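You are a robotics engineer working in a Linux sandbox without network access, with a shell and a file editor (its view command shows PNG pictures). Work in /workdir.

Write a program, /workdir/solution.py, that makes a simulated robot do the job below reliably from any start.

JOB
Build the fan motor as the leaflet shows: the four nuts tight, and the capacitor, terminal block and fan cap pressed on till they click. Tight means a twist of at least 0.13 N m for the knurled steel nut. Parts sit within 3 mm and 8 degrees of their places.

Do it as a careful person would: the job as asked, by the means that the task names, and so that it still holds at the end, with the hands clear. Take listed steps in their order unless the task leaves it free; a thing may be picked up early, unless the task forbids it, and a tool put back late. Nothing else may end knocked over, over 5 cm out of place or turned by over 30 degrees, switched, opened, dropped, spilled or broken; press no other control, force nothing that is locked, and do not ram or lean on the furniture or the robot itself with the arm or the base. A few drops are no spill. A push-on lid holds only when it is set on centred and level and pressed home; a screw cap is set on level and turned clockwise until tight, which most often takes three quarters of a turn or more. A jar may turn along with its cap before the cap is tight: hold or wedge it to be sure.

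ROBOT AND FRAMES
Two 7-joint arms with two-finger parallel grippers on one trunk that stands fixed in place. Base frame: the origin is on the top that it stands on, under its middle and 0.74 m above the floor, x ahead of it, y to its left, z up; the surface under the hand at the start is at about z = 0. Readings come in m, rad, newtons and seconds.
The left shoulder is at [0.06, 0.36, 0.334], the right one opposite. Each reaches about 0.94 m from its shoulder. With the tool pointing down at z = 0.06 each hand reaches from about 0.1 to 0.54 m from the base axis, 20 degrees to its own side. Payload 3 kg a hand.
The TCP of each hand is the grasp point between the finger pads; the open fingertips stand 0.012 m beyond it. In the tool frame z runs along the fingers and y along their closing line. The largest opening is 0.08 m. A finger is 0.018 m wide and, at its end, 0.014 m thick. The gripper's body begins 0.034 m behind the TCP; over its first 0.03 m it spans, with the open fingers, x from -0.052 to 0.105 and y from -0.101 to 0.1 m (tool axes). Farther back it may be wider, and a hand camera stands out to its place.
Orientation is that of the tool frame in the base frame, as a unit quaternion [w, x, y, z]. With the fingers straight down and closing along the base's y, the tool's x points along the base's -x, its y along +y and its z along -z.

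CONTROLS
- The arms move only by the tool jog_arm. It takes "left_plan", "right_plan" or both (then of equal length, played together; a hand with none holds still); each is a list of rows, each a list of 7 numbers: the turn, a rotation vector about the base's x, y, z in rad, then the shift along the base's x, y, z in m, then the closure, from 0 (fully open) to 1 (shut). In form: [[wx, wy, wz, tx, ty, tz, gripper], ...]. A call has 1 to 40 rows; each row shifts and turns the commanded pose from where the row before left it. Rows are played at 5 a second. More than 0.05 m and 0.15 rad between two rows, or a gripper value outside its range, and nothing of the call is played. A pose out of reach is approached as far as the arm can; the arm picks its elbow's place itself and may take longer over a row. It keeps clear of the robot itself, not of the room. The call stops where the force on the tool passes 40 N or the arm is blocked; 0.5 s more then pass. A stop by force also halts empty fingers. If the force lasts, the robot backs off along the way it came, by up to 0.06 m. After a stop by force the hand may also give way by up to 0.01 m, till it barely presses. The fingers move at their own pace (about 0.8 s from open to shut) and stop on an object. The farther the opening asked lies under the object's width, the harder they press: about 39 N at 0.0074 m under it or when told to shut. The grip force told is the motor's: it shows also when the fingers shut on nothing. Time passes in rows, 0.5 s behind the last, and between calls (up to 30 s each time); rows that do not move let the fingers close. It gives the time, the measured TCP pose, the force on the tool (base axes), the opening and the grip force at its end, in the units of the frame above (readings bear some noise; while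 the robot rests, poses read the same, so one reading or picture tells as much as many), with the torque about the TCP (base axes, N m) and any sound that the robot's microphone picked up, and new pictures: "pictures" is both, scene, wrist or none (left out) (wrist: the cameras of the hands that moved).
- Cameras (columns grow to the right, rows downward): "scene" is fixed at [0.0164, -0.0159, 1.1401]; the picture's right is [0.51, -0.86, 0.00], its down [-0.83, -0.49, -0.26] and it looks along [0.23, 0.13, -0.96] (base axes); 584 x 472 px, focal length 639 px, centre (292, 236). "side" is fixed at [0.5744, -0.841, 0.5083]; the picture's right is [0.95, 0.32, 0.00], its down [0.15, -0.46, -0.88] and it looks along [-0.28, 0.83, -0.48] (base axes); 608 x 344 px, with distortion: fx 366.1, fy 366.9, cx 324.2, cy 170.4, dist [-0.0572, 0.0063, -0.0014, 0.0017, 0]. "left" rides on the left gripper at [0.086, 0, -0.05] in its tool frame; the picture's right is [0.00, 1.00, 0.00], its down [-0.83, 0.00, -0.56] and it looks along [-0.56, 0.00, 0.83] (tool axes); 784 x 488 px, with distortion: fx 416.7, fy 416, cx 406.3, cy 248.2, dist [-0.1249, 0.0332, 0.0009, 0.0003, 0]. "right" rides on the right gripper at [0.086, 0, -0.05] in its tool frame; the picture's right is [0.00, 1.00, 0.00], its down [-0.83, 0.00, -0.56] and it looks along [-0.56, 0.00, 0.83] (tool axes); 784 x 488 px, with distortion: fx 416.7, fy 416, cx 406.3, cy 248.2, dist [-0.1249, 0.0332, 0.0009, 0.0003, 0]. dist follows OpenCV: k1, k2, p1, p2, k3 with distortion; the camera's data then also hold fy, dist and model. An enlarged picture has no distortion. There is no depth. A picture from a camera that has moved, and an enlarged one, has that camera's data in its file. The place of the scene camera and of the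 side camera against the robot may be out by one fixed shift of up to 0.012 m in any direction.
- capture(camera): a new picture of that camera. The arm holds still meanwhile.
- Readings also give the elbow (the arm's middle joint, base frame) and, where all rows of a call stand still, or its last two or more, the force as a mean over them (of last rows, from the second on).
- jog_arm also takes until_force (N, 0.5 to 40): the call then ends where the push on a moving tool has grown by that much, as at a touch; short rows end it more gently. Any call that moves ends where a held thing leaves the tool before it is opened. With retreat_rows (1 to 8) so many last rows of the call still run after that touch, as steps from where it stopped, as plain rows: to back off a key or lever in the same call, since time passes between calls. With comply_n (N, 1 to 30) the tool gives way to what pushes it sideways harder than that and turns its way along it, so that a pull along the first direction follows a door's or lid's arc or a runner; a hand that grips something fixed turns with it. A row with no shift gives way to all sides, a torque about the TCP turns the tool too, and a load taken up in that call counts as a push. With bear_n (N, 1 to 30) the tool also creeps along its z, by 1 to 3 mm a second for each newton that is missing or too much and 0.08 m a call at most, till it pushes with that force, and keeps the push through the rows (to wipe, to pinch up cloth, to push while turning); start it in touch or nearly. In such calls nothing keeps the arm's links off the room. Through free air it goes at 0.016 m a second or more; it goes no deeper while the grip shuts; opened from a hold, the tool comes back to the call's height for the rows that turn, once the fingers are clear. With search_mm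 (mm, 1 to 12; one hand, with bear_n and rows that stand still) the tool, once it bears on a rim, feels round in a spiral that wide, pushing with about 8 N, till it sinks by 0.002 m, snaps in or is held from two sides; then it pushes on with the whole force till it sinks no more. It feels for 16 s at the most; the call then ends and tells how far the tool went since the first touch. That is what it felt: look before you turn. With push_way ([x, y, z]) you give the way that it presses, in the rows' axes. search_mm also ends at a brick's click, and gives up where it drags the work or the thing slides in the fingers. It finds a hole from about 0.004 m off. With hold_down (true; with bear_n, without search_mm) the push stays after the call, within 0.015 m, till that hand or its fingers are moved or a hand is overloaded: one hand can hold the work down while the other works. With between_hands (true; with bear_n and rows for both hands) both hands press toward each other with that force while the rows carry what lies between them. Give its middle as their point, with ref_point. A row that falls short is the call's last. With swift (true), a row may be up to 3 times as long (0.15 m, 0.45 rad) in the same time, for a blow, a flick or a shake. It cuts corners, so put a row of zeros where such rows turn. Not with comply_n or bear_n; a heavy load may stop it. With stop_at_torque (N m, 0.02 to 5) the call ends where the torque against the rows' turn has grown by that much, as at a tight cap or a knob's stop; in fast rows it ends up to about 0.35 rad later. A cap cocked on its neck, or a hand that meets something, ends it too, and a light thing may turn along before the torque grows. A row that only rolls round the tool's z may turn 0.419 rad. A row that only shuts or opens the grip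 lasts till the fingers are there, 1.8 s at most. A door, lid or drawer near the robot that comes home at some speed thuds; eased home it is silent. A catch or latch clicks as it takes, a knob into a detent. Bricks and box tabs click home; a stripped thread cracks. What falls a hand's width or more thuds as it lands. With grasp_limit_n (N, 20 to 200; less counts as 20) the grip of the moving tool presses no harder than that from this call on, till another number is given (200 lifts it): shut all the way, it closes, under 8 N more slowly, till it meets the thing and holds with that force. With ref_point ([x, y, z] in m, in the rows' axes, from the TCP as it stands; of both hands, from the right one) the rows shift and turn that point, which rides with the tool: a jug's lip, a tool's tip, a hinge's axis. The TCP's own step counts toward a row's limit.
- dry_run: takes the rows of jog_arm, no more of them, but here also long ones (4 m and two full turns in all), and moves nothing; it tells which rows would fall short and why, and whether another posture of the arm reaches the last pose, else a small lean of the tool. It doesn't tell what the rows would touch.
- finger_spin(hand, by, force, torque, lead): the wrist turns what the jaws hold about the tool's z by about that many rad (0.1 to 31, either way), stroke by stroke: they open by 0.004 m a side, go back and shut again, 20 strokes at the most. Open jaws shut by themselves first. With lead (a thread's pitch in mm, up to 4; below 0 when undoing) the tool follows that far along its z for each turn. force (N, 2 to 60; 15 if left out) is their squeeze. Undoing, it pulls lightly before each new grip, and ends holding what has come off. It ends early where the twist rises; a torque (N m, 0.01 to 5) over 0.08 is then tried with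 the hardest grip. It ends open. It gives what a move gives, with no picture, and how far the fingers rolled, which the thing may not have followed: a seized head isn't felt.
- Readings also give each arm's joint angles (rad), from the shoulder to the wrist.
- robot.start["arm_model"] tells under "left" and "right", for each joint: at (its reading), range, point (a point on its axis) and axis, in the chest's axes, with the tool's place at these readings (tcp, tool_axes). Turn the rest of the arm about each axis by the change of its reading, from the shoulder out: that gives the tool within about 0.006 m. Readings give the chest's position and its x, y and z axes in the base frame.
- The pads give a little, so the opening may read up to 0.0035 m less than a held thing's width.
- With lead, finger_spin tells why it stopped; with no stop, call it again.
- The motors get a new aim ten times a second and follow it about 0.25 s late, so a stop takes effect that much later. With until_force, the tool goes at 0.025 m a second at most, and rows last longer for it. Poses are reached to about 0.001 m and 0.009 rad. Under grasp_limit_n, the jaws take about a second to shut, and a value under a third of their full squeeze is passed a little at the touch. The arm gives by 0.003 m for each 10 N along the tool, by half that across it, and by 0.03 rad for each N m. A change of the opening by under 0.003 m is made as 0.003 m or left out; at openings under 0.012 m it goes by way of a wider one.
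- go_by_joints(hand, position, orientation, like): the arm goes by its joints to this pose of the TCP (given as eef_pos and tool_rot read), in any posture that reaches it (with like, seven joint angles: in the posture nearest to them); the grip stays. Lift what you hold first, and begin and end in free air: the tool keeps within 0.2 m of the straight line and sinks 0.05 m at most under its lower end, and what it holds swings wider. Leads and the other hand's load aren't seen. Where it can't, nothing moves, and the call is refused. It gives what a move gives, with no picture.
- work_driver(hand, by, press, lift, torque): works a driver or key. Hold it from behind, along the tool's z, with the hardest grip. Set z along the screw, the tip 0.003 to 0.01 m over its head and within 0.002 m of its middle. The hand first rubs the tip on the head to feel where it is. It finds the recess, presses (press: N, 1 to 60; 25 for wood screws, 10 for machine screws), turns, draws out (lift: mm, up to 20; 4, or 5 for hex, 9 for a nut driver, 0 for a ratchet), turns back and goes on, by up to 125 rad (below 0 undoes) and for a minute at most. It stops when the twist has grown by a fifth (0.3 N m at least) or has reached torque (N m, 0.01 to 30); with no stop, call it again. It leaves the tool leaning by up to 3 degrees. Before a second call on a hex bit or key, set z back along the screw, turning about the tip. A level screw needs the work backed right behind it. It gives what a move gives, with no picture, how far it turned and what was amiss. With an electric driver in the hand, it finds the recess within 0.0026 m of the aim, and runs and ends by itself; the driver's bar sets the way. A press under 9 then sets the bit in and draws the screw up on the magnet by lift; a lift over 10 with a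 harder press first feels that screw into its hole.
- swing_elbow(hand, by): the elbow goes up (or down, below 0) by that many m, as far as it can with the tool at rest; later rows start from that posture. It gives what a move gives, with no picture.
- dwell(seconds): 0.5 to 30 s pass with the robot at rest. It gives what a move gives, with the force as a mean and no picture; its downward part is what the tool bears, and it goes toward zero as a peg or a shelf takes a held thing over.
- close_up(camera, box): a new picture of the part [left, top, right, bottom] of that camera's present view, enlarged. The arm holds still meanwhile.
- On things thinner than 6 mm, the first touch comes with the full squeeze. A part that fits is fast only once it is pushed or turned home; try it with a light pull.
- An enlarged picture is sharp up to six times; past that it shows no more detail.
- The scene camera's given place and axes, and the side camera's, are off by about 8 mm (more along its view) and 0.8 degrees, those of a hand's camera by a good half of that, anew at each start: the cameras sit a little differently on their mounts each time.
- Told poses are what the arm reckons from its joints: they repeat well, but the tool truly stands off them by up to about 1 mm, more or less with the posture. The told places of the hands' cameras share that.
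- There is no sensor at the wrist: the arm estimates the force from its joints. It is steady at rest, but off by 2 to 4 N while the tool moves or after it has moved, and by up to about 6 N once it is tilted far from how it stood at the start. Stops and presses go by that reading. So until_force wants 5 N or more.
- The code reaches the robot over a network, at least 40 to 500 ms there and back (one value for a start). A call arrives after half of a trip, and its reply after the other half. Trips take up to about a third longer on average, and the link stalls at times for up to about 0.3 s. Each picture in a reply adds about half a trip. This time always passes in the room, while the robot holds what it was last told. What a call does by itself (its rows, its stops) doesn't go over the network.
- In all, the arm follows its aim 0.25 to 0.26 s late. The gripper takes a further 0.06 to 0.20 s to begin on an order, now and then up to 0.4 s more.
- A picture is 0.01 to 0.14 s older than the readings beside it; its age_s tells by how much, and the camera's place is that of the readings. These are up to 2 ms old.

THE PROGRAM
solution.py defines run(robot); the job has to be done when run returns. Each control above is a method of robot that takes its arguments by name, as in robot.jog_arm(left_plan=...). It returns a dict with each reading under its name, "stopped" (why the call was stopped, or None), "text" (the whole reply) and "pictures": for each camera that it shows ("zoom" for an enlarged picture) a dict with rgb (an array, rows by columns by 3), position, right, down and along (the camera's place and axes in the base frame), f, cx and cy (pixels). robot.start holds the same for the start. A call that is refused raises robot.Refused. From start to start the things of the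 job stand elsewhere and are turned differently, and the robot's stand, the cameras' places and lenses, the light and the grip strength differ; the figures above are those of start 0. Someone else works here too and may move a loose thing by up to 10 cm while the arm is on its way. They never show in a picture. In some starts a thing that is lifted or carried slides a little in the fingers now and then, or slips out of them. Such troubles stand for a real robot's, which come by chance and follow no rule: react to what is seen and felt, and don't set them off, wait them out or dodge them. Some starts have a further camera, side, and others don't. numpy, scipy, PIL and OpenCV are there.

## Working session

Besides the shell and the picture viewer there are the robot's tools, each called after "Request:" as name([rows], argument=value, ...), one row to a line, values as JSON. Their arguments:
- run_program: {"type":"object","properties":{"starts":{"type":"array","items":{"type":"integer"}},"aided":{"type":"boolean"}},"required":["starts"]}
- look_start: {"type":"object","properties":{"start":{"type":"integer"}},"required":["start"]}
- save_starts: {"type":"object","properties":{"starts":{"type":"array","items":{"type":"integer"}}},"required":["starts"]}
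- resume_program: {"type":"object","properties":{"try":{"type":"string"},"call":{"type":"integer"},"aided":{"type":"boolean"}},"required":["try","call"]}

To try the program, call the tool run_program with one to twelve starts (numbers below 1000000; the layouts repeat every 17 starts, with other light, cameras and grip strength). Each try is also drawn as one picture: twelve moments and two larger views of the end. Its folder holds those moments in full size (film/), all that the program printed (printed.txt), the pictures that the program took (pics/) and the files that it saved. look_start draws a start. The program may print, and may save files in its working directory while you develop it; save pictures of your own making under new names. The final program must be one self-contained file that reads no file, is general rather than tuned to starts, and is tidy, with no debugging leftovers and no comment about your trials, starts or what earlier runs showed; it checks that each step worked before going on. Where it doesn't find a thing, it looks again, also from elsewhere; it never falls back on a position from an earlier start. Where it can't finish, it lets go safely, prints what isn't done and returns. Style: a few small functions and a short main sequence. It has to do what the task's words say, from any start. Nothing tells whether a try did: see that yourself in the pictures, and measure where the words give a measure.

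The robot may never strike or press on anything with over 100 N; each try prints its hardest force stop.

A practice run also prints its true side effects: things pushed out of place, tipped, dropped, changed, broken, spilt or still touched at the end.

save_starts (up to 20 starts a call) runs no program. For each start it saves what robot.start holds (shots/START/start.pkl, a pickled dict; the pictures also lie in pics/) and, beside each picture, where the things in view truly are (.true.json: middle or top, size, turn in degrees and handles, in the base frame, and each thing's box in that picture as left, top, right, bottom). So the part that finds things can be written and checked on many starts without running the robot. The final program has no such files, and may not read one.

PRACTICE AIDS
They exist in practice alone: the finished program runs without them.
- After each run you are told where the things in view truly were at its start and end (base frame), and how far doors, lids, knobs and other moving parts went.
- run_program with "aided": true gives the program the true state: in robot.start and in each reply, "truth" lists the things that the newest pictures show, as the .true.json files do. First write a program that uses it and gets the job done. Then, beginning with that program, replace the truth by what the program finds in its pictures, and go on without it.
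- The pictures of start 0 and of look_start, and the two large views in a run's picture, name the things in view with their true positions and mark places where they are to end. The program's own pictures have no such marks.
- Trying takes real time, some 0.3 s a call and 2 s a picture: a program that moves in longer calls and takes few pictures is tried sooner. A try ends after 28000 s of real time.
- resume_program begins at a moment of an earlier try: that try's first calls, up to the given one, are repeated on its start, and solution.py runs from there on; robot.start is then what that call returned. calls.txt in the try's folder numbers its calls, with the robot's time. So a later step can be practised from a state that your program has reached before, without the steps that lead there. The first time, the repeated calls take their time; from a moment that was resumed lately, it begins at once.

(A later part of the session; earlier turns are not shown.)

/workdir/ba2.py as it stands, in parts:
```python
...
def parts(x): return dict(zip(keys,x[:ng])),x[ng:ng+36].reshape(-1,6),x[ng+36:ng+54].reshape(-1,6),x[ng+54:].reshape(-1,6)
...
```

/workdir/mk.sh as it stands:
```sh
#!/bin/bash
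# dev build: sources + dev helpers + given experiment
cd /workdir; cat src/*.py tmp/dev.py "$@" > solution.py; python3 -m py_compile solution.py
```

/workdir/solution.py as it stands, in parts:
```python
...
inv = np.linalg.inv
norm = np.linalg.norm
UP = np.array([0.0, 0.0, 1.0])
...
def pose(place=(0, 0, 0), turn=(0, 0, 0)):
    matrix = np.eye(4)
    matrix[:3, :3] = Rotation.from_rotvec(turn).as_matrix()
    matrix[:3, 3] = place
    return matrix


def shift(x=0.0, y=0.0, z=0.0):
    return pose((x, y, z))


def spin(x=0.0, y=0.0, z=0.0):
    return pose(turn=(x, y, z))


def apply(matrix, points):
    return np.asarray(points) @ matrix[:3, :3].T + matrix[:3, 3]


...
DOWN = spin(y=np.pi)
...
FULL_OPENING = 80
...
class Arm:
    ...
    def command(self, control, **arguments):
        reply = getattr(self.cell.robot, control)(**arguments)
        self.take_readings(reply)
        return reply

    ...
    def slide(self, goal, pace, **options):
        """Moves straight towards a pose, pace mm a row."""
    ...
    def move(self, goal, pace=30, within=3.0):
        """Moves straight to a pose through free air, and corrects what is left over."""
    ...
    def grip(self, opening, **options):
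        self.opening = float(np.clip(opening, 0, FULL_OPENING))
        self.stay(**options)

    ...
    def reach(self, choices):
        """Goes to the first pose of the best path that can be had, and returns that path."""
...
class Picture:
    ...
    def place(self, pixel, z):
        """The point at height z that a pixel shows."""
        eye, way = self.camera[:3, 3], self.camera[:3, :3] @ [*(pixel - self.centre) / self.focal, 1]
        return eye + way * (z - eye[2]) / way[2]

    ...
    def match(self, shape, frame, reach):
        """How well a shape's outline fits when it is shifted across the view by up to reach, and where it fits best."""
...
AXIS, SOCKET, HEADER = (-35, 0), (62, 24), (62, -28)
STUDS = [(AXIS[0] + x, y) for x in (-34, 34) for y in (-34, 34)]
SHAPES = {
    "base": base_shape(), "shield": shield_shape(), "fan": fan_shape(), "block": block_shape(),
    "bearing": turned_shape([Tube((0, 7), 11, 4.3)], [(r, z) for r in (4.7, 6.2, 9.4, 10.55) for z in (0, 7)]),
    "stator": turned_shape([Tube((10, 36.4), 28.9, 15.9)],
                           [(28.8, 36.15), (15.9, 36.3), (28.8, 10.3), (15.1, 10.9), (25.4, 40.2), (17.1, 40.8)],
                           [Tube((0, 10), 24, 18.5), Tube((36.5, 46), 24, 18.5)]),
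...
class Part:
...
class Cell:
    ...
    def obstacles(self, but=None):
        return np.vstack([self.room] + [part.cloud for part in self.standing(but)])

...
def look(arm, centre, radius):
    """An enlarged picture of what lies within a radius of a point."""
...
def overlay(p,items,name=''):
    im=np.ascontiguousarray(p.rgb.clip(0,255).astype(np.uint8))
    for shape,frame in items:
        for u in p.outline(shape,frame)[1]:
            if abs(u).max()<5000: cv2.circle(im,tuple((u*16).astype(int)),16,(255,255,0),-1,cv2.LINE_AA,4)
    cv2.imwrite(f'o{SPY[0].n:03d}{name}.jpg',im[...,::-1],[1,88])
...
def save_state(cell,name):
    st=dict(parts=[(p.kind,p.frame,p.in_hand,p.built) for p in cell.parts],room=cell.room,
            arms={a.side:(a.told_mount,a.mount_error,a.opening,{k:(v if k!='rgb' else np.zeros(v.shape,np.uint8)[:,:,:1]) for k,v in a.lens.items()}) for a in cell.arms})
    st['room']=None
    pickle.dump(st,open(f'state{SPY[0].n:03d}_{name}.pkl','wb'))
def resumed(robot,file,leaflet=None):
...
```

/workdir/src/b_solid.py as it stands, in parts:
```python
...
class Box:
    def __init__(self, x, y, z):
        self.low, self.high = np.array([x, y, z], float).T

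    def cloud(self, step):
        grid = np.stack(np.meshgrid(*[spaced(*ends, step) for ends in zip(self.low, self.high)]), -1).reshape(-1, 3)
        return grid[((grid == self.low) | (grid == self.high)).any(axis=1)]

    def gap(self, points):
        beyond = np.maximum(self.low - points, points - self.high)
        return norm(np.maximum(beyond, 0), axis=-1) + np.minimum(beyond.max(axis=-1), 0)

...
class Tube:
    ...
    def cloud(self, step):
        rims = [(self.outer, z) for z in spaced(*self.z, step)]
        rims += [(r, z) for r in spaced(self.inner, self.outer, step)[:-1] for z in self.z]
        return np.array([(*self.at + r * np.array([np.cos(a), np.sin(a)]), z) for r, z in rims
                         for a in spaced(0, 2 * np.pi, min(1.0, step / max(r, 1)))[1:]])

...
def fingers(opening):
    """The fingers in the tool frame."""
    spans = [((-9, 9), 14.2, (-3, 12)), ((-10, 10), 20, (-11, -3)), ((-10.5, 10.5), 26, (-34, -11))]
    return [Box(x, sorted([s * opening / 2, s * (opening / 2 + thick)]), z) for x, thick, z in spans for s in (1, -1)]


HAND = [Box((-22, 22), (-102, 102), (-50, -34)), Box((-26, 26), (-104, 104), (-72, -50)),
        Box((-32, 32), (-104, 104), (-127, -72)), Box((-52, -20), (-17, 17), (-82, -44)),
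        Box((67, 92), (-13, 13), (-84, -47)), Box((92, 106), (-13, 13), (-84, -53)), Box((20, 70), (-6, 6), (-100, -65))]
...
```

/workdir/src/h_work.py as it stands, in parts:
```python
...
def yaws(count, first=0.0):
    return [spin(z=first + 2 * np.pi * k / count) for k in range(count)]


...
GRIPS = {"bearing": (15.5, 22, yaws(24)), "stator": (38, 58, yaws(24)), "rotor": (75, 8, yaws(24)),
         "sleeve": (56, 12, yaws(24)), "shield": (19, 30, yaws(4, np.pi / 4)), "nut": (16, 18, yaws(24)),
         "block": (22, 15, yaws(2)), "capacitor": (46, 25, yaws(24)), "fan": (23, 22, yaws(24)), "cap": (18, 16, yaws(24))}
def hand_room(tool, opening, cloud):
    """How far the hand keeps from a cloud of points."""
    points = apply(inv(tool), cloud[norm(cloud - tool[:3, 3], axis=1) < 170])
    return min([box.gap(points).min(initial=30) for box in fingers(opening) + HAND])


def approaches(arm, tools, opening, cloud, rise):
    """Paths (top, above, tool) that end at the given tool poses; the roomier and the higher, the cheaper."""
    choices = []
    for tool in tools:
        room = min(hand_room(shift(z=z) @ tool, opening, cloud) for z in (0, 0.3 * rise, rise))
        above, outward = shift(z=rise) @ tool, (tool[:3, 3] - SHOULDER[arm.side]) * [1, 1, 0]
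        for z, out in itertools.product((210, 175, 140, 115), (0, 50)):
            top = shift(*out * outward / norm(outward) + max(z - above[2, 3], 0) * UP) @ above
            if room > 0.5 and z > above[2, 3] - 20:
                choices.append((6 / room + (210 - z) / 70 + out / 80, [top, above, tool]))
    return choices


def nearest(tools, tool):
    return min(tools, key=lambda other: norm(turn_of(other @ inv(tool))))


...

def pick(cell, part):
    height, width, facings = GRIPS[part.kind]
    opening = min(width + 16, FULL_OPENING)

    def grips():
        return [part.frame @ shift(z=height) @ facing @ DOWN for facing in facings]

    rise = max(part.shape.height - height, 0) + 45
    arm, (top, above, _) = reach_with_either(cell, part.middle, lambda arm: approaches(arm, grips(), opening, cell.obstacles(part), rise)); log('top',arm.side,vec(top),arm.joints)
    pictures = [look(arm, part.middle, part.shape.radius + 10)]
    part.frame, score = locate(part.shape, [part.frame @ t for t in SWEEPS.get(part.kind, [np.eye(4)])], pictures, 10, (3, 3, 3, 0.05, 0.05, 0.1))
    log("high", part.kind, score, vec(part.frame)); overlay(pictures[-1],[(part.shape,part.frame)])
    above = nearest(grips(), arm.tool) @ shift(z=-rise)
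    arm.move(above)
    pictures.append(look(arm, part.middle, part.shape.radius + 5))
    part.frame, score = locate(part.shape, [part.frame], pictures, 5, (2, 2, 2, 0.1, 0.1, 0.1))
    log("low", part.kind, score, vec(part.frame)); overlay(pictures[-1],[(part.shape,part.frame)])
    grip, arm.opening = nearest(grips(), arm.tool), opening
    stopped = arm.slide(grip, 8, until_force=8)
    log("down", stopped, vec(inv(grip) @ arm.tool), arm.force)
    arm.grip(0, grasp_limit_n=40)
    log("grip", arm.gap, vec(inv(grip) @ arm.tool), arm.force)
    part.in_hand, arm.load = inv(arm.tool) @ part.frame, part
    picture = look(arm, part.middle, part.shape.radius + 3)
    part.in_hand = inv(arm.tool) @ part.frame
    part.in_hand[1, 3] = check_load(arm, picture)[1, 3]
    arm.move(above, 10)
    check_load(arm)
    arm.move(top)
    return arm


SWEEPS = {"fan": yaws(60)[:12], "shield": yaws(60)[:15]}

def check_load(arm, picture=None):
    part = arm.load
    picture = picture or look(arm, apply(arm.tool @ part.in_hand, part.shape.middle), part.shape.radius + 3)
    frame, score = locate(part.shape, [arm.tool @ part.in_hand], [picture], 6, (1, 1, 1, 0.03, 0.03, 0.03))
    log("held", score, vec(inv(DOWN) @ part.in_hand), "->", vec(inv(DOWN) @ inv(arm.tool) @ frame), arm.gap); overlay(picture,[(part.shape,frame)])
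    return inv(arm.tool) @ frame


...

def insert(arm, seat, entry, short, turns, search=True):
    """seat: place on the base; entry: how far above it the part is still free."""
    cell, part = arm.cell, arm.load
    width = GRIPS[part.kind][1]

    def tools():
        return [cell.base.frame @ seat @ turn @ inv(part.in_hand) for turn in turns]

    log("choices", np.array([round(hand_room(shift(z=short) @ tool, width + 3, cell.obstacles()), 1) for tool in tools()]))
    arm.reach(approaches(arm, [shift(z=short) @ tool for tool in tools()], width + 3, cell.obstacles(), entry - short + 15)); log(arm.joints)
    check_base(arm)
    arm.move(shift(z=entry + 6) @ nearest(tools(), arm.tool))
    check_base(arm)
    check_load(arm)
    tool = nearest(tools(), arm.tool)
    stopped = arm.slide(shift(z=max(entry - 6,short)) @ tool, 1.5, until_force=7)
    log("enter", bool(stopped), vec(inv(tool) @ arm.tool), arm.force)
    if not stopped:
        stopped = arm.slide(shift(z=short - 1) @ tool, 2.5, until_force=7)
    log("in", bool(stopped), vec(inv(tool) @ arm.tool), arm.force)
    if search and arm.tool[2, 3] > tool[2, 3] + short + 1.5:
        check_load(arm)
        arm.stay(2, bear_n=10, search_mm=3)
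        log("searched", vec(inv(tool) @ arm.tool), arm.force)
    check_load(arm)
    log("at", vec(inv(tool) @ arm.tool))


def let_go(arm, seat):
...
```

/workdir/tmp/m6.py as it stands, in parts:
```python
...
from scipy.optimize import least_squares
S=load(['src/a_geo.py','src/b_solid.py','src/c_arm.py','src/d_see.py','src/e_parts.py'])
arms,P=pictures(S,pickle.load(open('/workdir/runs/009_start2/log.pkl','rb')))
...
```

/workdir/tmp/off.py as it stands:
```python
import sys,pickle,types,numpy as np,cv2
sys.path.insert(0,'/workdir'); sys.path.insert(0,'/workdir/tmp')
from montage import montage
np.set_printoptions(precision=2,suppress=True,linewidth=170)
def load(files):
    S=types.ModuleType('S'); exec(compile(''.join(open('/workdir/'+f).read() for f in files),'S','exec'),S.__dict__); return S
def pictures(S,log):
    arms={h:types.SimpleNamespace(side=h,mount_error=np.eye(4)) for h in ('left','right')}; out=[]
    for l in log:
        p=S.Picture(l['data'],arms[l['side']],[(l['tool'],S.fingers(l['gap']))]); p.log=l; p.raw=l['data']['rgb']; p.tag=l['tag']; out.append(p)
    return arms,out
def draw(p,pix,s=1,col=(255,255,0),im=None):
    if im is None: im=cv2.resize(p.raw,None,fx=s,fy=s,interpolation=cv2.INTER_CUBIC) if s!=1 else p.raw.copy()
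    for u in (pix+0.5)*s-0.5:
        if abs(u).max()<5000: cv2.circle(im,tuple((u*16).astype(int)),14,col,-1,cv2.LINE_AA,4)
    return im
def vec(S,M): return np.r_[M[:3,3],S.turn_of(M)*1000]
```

View /workdir/tmp/a.png

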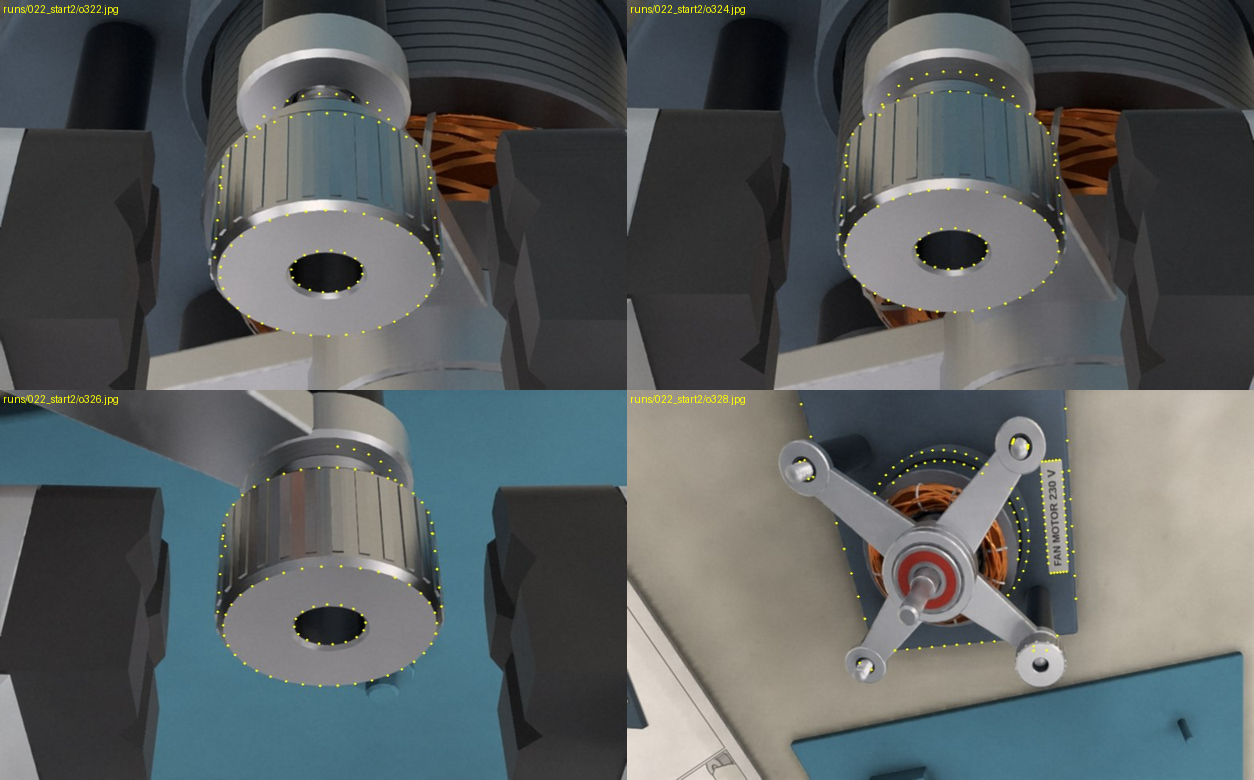

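```bash
cd /workdir
python3 - <<'E'
s=open('src/b_solid.py').read()
s=s.replace('''        self.low, self.high = np.array([x, y, z], float).T
''','''        self.low, self.high = np.array([x, y, z], float).T
        self.corners = np.array(list(itertools.product(x, y, z)), float)
''')
open('src/b_solid.py','w').write(s)
s=open('src/h_work.py').read()
s=s.replace('''    """How far the hand keeps from a cloud of points."""
    points = apply(inv(tool), cloud[norm(cloud - tool[:3, 3], axis=1) < 170])
    return min([box.gap(points).min(initial=30) for box in fingers(opening) + HAND])
''','''    """How far the hand keeps from a cloud of points and from the table."""
    points = apply(inv(tool), cloud[norm(cloud - tool[:3, 3], axis=1) < 170])
    return min(box.gap(points).min(initial=min(30, apply(tool, box.corners)[:, 2].min() + 1))
               for box in fingers(opening) + HAND)
''')
s=s.replace('''            top = shift(*out * outward / norm(outward) + max(z - above[2, 3], 0) * UP) @ above
''','''            top = shift(*out * outward / norm(outward) + max(z - above[2, 3], 0) * back) @ above
''')
s=s.replace('''        for z, out in itertools''','''        back = tool[:3, 2] / tool[2, 2] if tool[2, 2] < -0.8 else UP
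        for z, out in itertools''')
s=s.replace('''def pick(cell, part):
    height, width, facings = GRIPS[part.kind]
    opening = min(width + 16, FULL_OPENING)

    def grips():
        return [part.frame @ shift(z=height) @ facing @ DOWN for facing in facings]
''','''LEAN = np.radians(30)


def lying_grip(part, lean):
    """The tool pose on a lying part with the camera towards the part's top, leaning that way."""
    along = part.frame[:3, 2]
    across = np.cross(UP, along) / norm(np.cross(UP, along))
    frame = shift(*apply(part.frame, [0, 0, max(part.shape.height - 11, 17)]))
    frame[:3, :3] = np.c_[along, across, np.cross(along, across)]
    lowest = apply(inv(frame), part.cloud)[:, 2].min()
    return frame @ shift(z=max(lowest + 16.5, 0)) @ spin(y=lean) @ spin(x=np.pi)


def set_down(arm, spot, tilts):
    cell, part = arm.cell, arm.load
    choices = []
    for (cost, tilt), yaw in itertools.product(tilts, yaws(12)):
        tool = shift(*spot) @ yaw @ spin(y=-tilt) @ spin(x=np.pi)
        tool[2, 3] -= apply(tool @ part.in_hand, part.shape.cloud)[:, 2].min() - spot[2]
        choices += [(cost + more, path) for more, path in approaches(arm, [tool], arm.gap + 16, cell.obstacles(), 30)]
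    top, above, tool = arm.reach(choices)
    log('set', vec(tool), arm.joints, np.degrees(np.arccos(-tool[2,2])))
    arm.move(above)
    check_load(arm)
    arm.move(shift(z=5) @ tool, 8)
    stopped = arm.slide(shift(z=-3) @ tool, 1, until_force=6)
    log('touch', bool(stopped), arm.tool[:3,3]-tool[:3,3], arm.force)
    arm.grip(arm.gap + 16)
    frame = arm.tool @ part.in_hand
    part.frame = pose(frame[:3, 3] * [1, 1, 0] + spot[2] * UP, np.cross(frame[:3, 2], UP)) @ shift(*-frame[:3, 3]) @ frame
    part.in_hand, arm.load = None, None
    picture = look(arm, part.middle, part.shape.radius + 10); overlay(picture,[(part.shape,part.frame)])
    arm.move(shift(z=25) @ above, 10)
    arm.grip(FULL_OPENING)
    arm.move(top)


def pick(cell, part):
    height, width, facings = GRIPS[part.kind]
    lying = part.frame[2, 2] < 0.7
    if lying:
        width = np.ptp(apply(inv(lying_grip(part, 0)), part.cloud)[:, 1])
    opening = min(width + 16, FULL_OPENING)

    def grips():
        if lying:
            return [lying_grip(part, LEAN)]
        return [part.frame @ shift(z=height) @ facing @ DOWN for facing in facings]
''')
s=s.replace("above = nearest(grips(), arm.tool) @ shift(z=-rise)","above = shift(z=rise) @ nearest(grips(), arm.tool)")
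s=s.replace("[part.frame @ t for t in SWEEPS.get(part.kind, [np.eye(4)])]","[shift(*part.middle) @ t @ shift(*-part.middle) @ part.frame for t in SWEEPS.get(part.kind, [np.eye(4)])]")
s=s.replace('SWEEPS = {"fan": yaws(60)[:12], "shield": yaws(60)[:15]}','SWEEPS = {"fan": yaws(60)[:12], "shield": yaws(60)[:15], "block": yaws(60), "capacitor": yaws(60)}')
s=s.replace('''    check_load(arm)
    log("at",''','''    if push:
        for f in push:
            r=arm.command('jog_arm',**{arm.side+'_plan':[[0]*6+[1]]*5},bear_n=f)
            log("pressed", f, vec(inv(tool) @ arm.tool), arm.force, [(k,r[k]) for k in r if 'sound' in k or 'hear' in k])
    check_load(arm)
    log("at",''').replace("search=True):","search=True, push=()):")
open('src/h_work.py','w').write(s)
E
cat > tmp/x9.py <<'E'
def run(robot):
    cell=resumed(robot,'/workdir/runs/021_start2/state319_nutheld.pkl',shift(520,90)); L,R=cell.arms
    of=lambda k:[p for p in cell.parts if p.kind==k and not p.built]
    part=[p for p in cell.parts if p.in_hand is not None][0]; R.load=part; cell.at_work=R
    let_go(R,shift(*STUDS[0],78))
    cap=of('capacitor')[0]; cap.frame=shift(214,-160,12.5)@spin(z=np.radians(CY))@spin(y=np.pi/2)@shift(z=-24.5)
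    blk=Part('block',shift(266,-202,13.5)@spin(z=np.radians(BY))@spin(y=np.pi/2)@spin(z=np.pi/2)@shift(z=-10)); cell.parts.append(blk)
    cell.parts.append(Part('cap',shift(*CAP)))
    for part,seat,entry,turns in ((blk,shift(*HEADER,14.8),8,yaws(2)),(cap,shift(*SOCKET,12),13,yaws(24))):
        log('=====',part.kind)
        arm=pick(cell,part); set_down(arm,np.array([200,-30,0.]),[(0,1.047),(.3,.95),(.6,.85)]); save_state(cell,'stood')
        arm=pick(cell,part); insert(arm,seat,entry,0,turns,search=False,push=(8,15,25)); let_go(arm,seat); save_state(cell,part.kind)
    for part,seat,entry,push in ((of('fan')[0],shift(*AXIS,94),25,()),(of('cap')[0],shift(*AXIS,110),9,(8,15,25))):
        log('=====',part.kind)
        arm=pick(cell,part); insert(arm,seat,entry,0,yaws(24),search=not push,push=push); let_go(arm,seat); save_state(cell,part.kind)
E
cat > tmp/t.py <<'E'
import sys; sys.path.insert(0,'tmp')
from off import *
S=load(['solution.py'])
log=pickle.load(open('runs/009_start2/log.pkl','rb')); M=pickle.load(open('tmp/mount9.pkl','rb'))
arms,P=pictures(S,log)
for h in arms: arms[h].mount_error=M[h]
print([p.tag for p in P])
for kind,c,F in (('capacitor',(214,-160,12.5),S.spin(y=np.pi/2)@S.shift(z=-24.5)),('block',(266,-202,13.5),S.spin(y=np.pi/2)@S.spin(z=np.pi/2)@S.shift(z=-10))):
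  for p in P:
    if kind in p.tag:
        sc=[p.match(S.SHAPES[kind],S.shift(*c)@y@F,8)[0] for y in S.yaws(72)]; i=np.argmax(sc); print(kind,i*5,round(sc[i],2),round(max(np.roll(sc,-i)[30:42]),2))
p=[p for p in P if p.tag.startswith('cap') and 'capac' not in p.tag][0]; print(p.place(p.size/2,13))
E
./mk.sh tmp/x9.py; python3 tmp/t.py
```

```text
['base', 'base', 'base', 'base', 'base', 'bearing', 'bearing', 'bearing', 'bearing', 'stator', 'stator', 'stator', 'stator', 'rotor', 'rotor', 'rotor', 'rotor', 'sleeve', 'sleeve', 'sleeve', 'sleeve', 'base', 'base', 'base', 'base', 'base', 'shield', 'shield', 'shield', 'shield', 'fan', 'fan', 'fan', 'fan', 'nut', 'nut', 'nut', 'nut', 'capacitor', 'capacitor', 'capacitor', 'capacitor', 'block', 'block', 'block', 'block', 'cap', 'cap', 'cap', 'cap']
capacitor 95 0.7 0.22
capacitor 95 0.67 0.32
capacitor 95 0.81 0.48
capacitor 95 0.73 0.38
block 135 0.65 0.56
block 135 0.69 0.53
block 135 0.7 0.52
block 135 0.71 0.59
[137.59 -87.83  13.  ]
```

```bash
cd /workdir && ls && wc -l src/*.py && cat mk.sh && cat tmp/x9.py
```

```text
__pycache__
ba.py
ba2.py
ba3.py
cam.py
ef.py
kin.py
lib0.py
mk.sh
montage.py
pics
runs
shots
solution.py
src
start0
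tmp
  122 src/a_geo.py
  106 src/b_solid.py
  183 src/c_arm.py
  189 src/d_see.py
   71 src/e_parts.py
  105 src/f_cell.py
  188 src/h_work.py
  964 total
#!/bin/bash
# dev build: sources + dev helpers + given experiment
cd /workdir; cat src/*.py tmp/dev.py "$@" > solution.py; python3 -m py_compile solution.py
def run(robot):
    cell=resumed(robot,'/workdir/runs/021_start2/state319_nutheld.pkl',shift(520,90)); L,R=cell.arms
    of=lambda k:[p for p in cell.parts if p.kind==k and not p.built]
    part=[p for p in cell.parts if p.in_hand is not None][0]; R.load=part; cell.at_work=R
    let_go(R,shift(*STUDS[0],78))
    cap=of('capacitor')[0]; cap.frame=shift(214,-160,12.5)@spin(z=np.radians(CY))@spin(y=np.pi/2)@shift(z=-24.5)
    blk=Part('block',shift(266,-202,13.5)@spin(z=np.radians(BY))@spin(y=np.pi/2)@spin(z=np.pi/2)@shift(z=-10)); cell.parts.append(blk)
    cell.parts.append(Part('cap',shift(*CAP)))
    for part,seat,entry,turns in ((blk,shift(*HEADER,14.8),8,yaws(2)),(cap,shift(*SOCKET,12),13,yaws(24))):
        log('=====',part.kind)
        arm=pick(cell,part); set_down(arm,np.array([200,-30,0.]),[(0,1.047),(.3,.95),(.6,.85)]); save_state(cell,'stood')
        arm=pick(cell,part); insert(arm,seat,entry,0,turns,search=False,push=(8,15,25)); let_go(arm,seat); save_state(cell,part.kind)
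    for part,seat,entry,push in ((of('fan')[0],shift(*AXIS,94),25,()),(of('cap')[0],shift(*AXIS,110),9,(8,15,25))):
        log('=====',part.kind)
        arm=pick(cell,part); insert(arm,seat,entry,0,yaws(24),search=not push,push=push); let_go(arm,seat); save_state(cell,part.kind)
```

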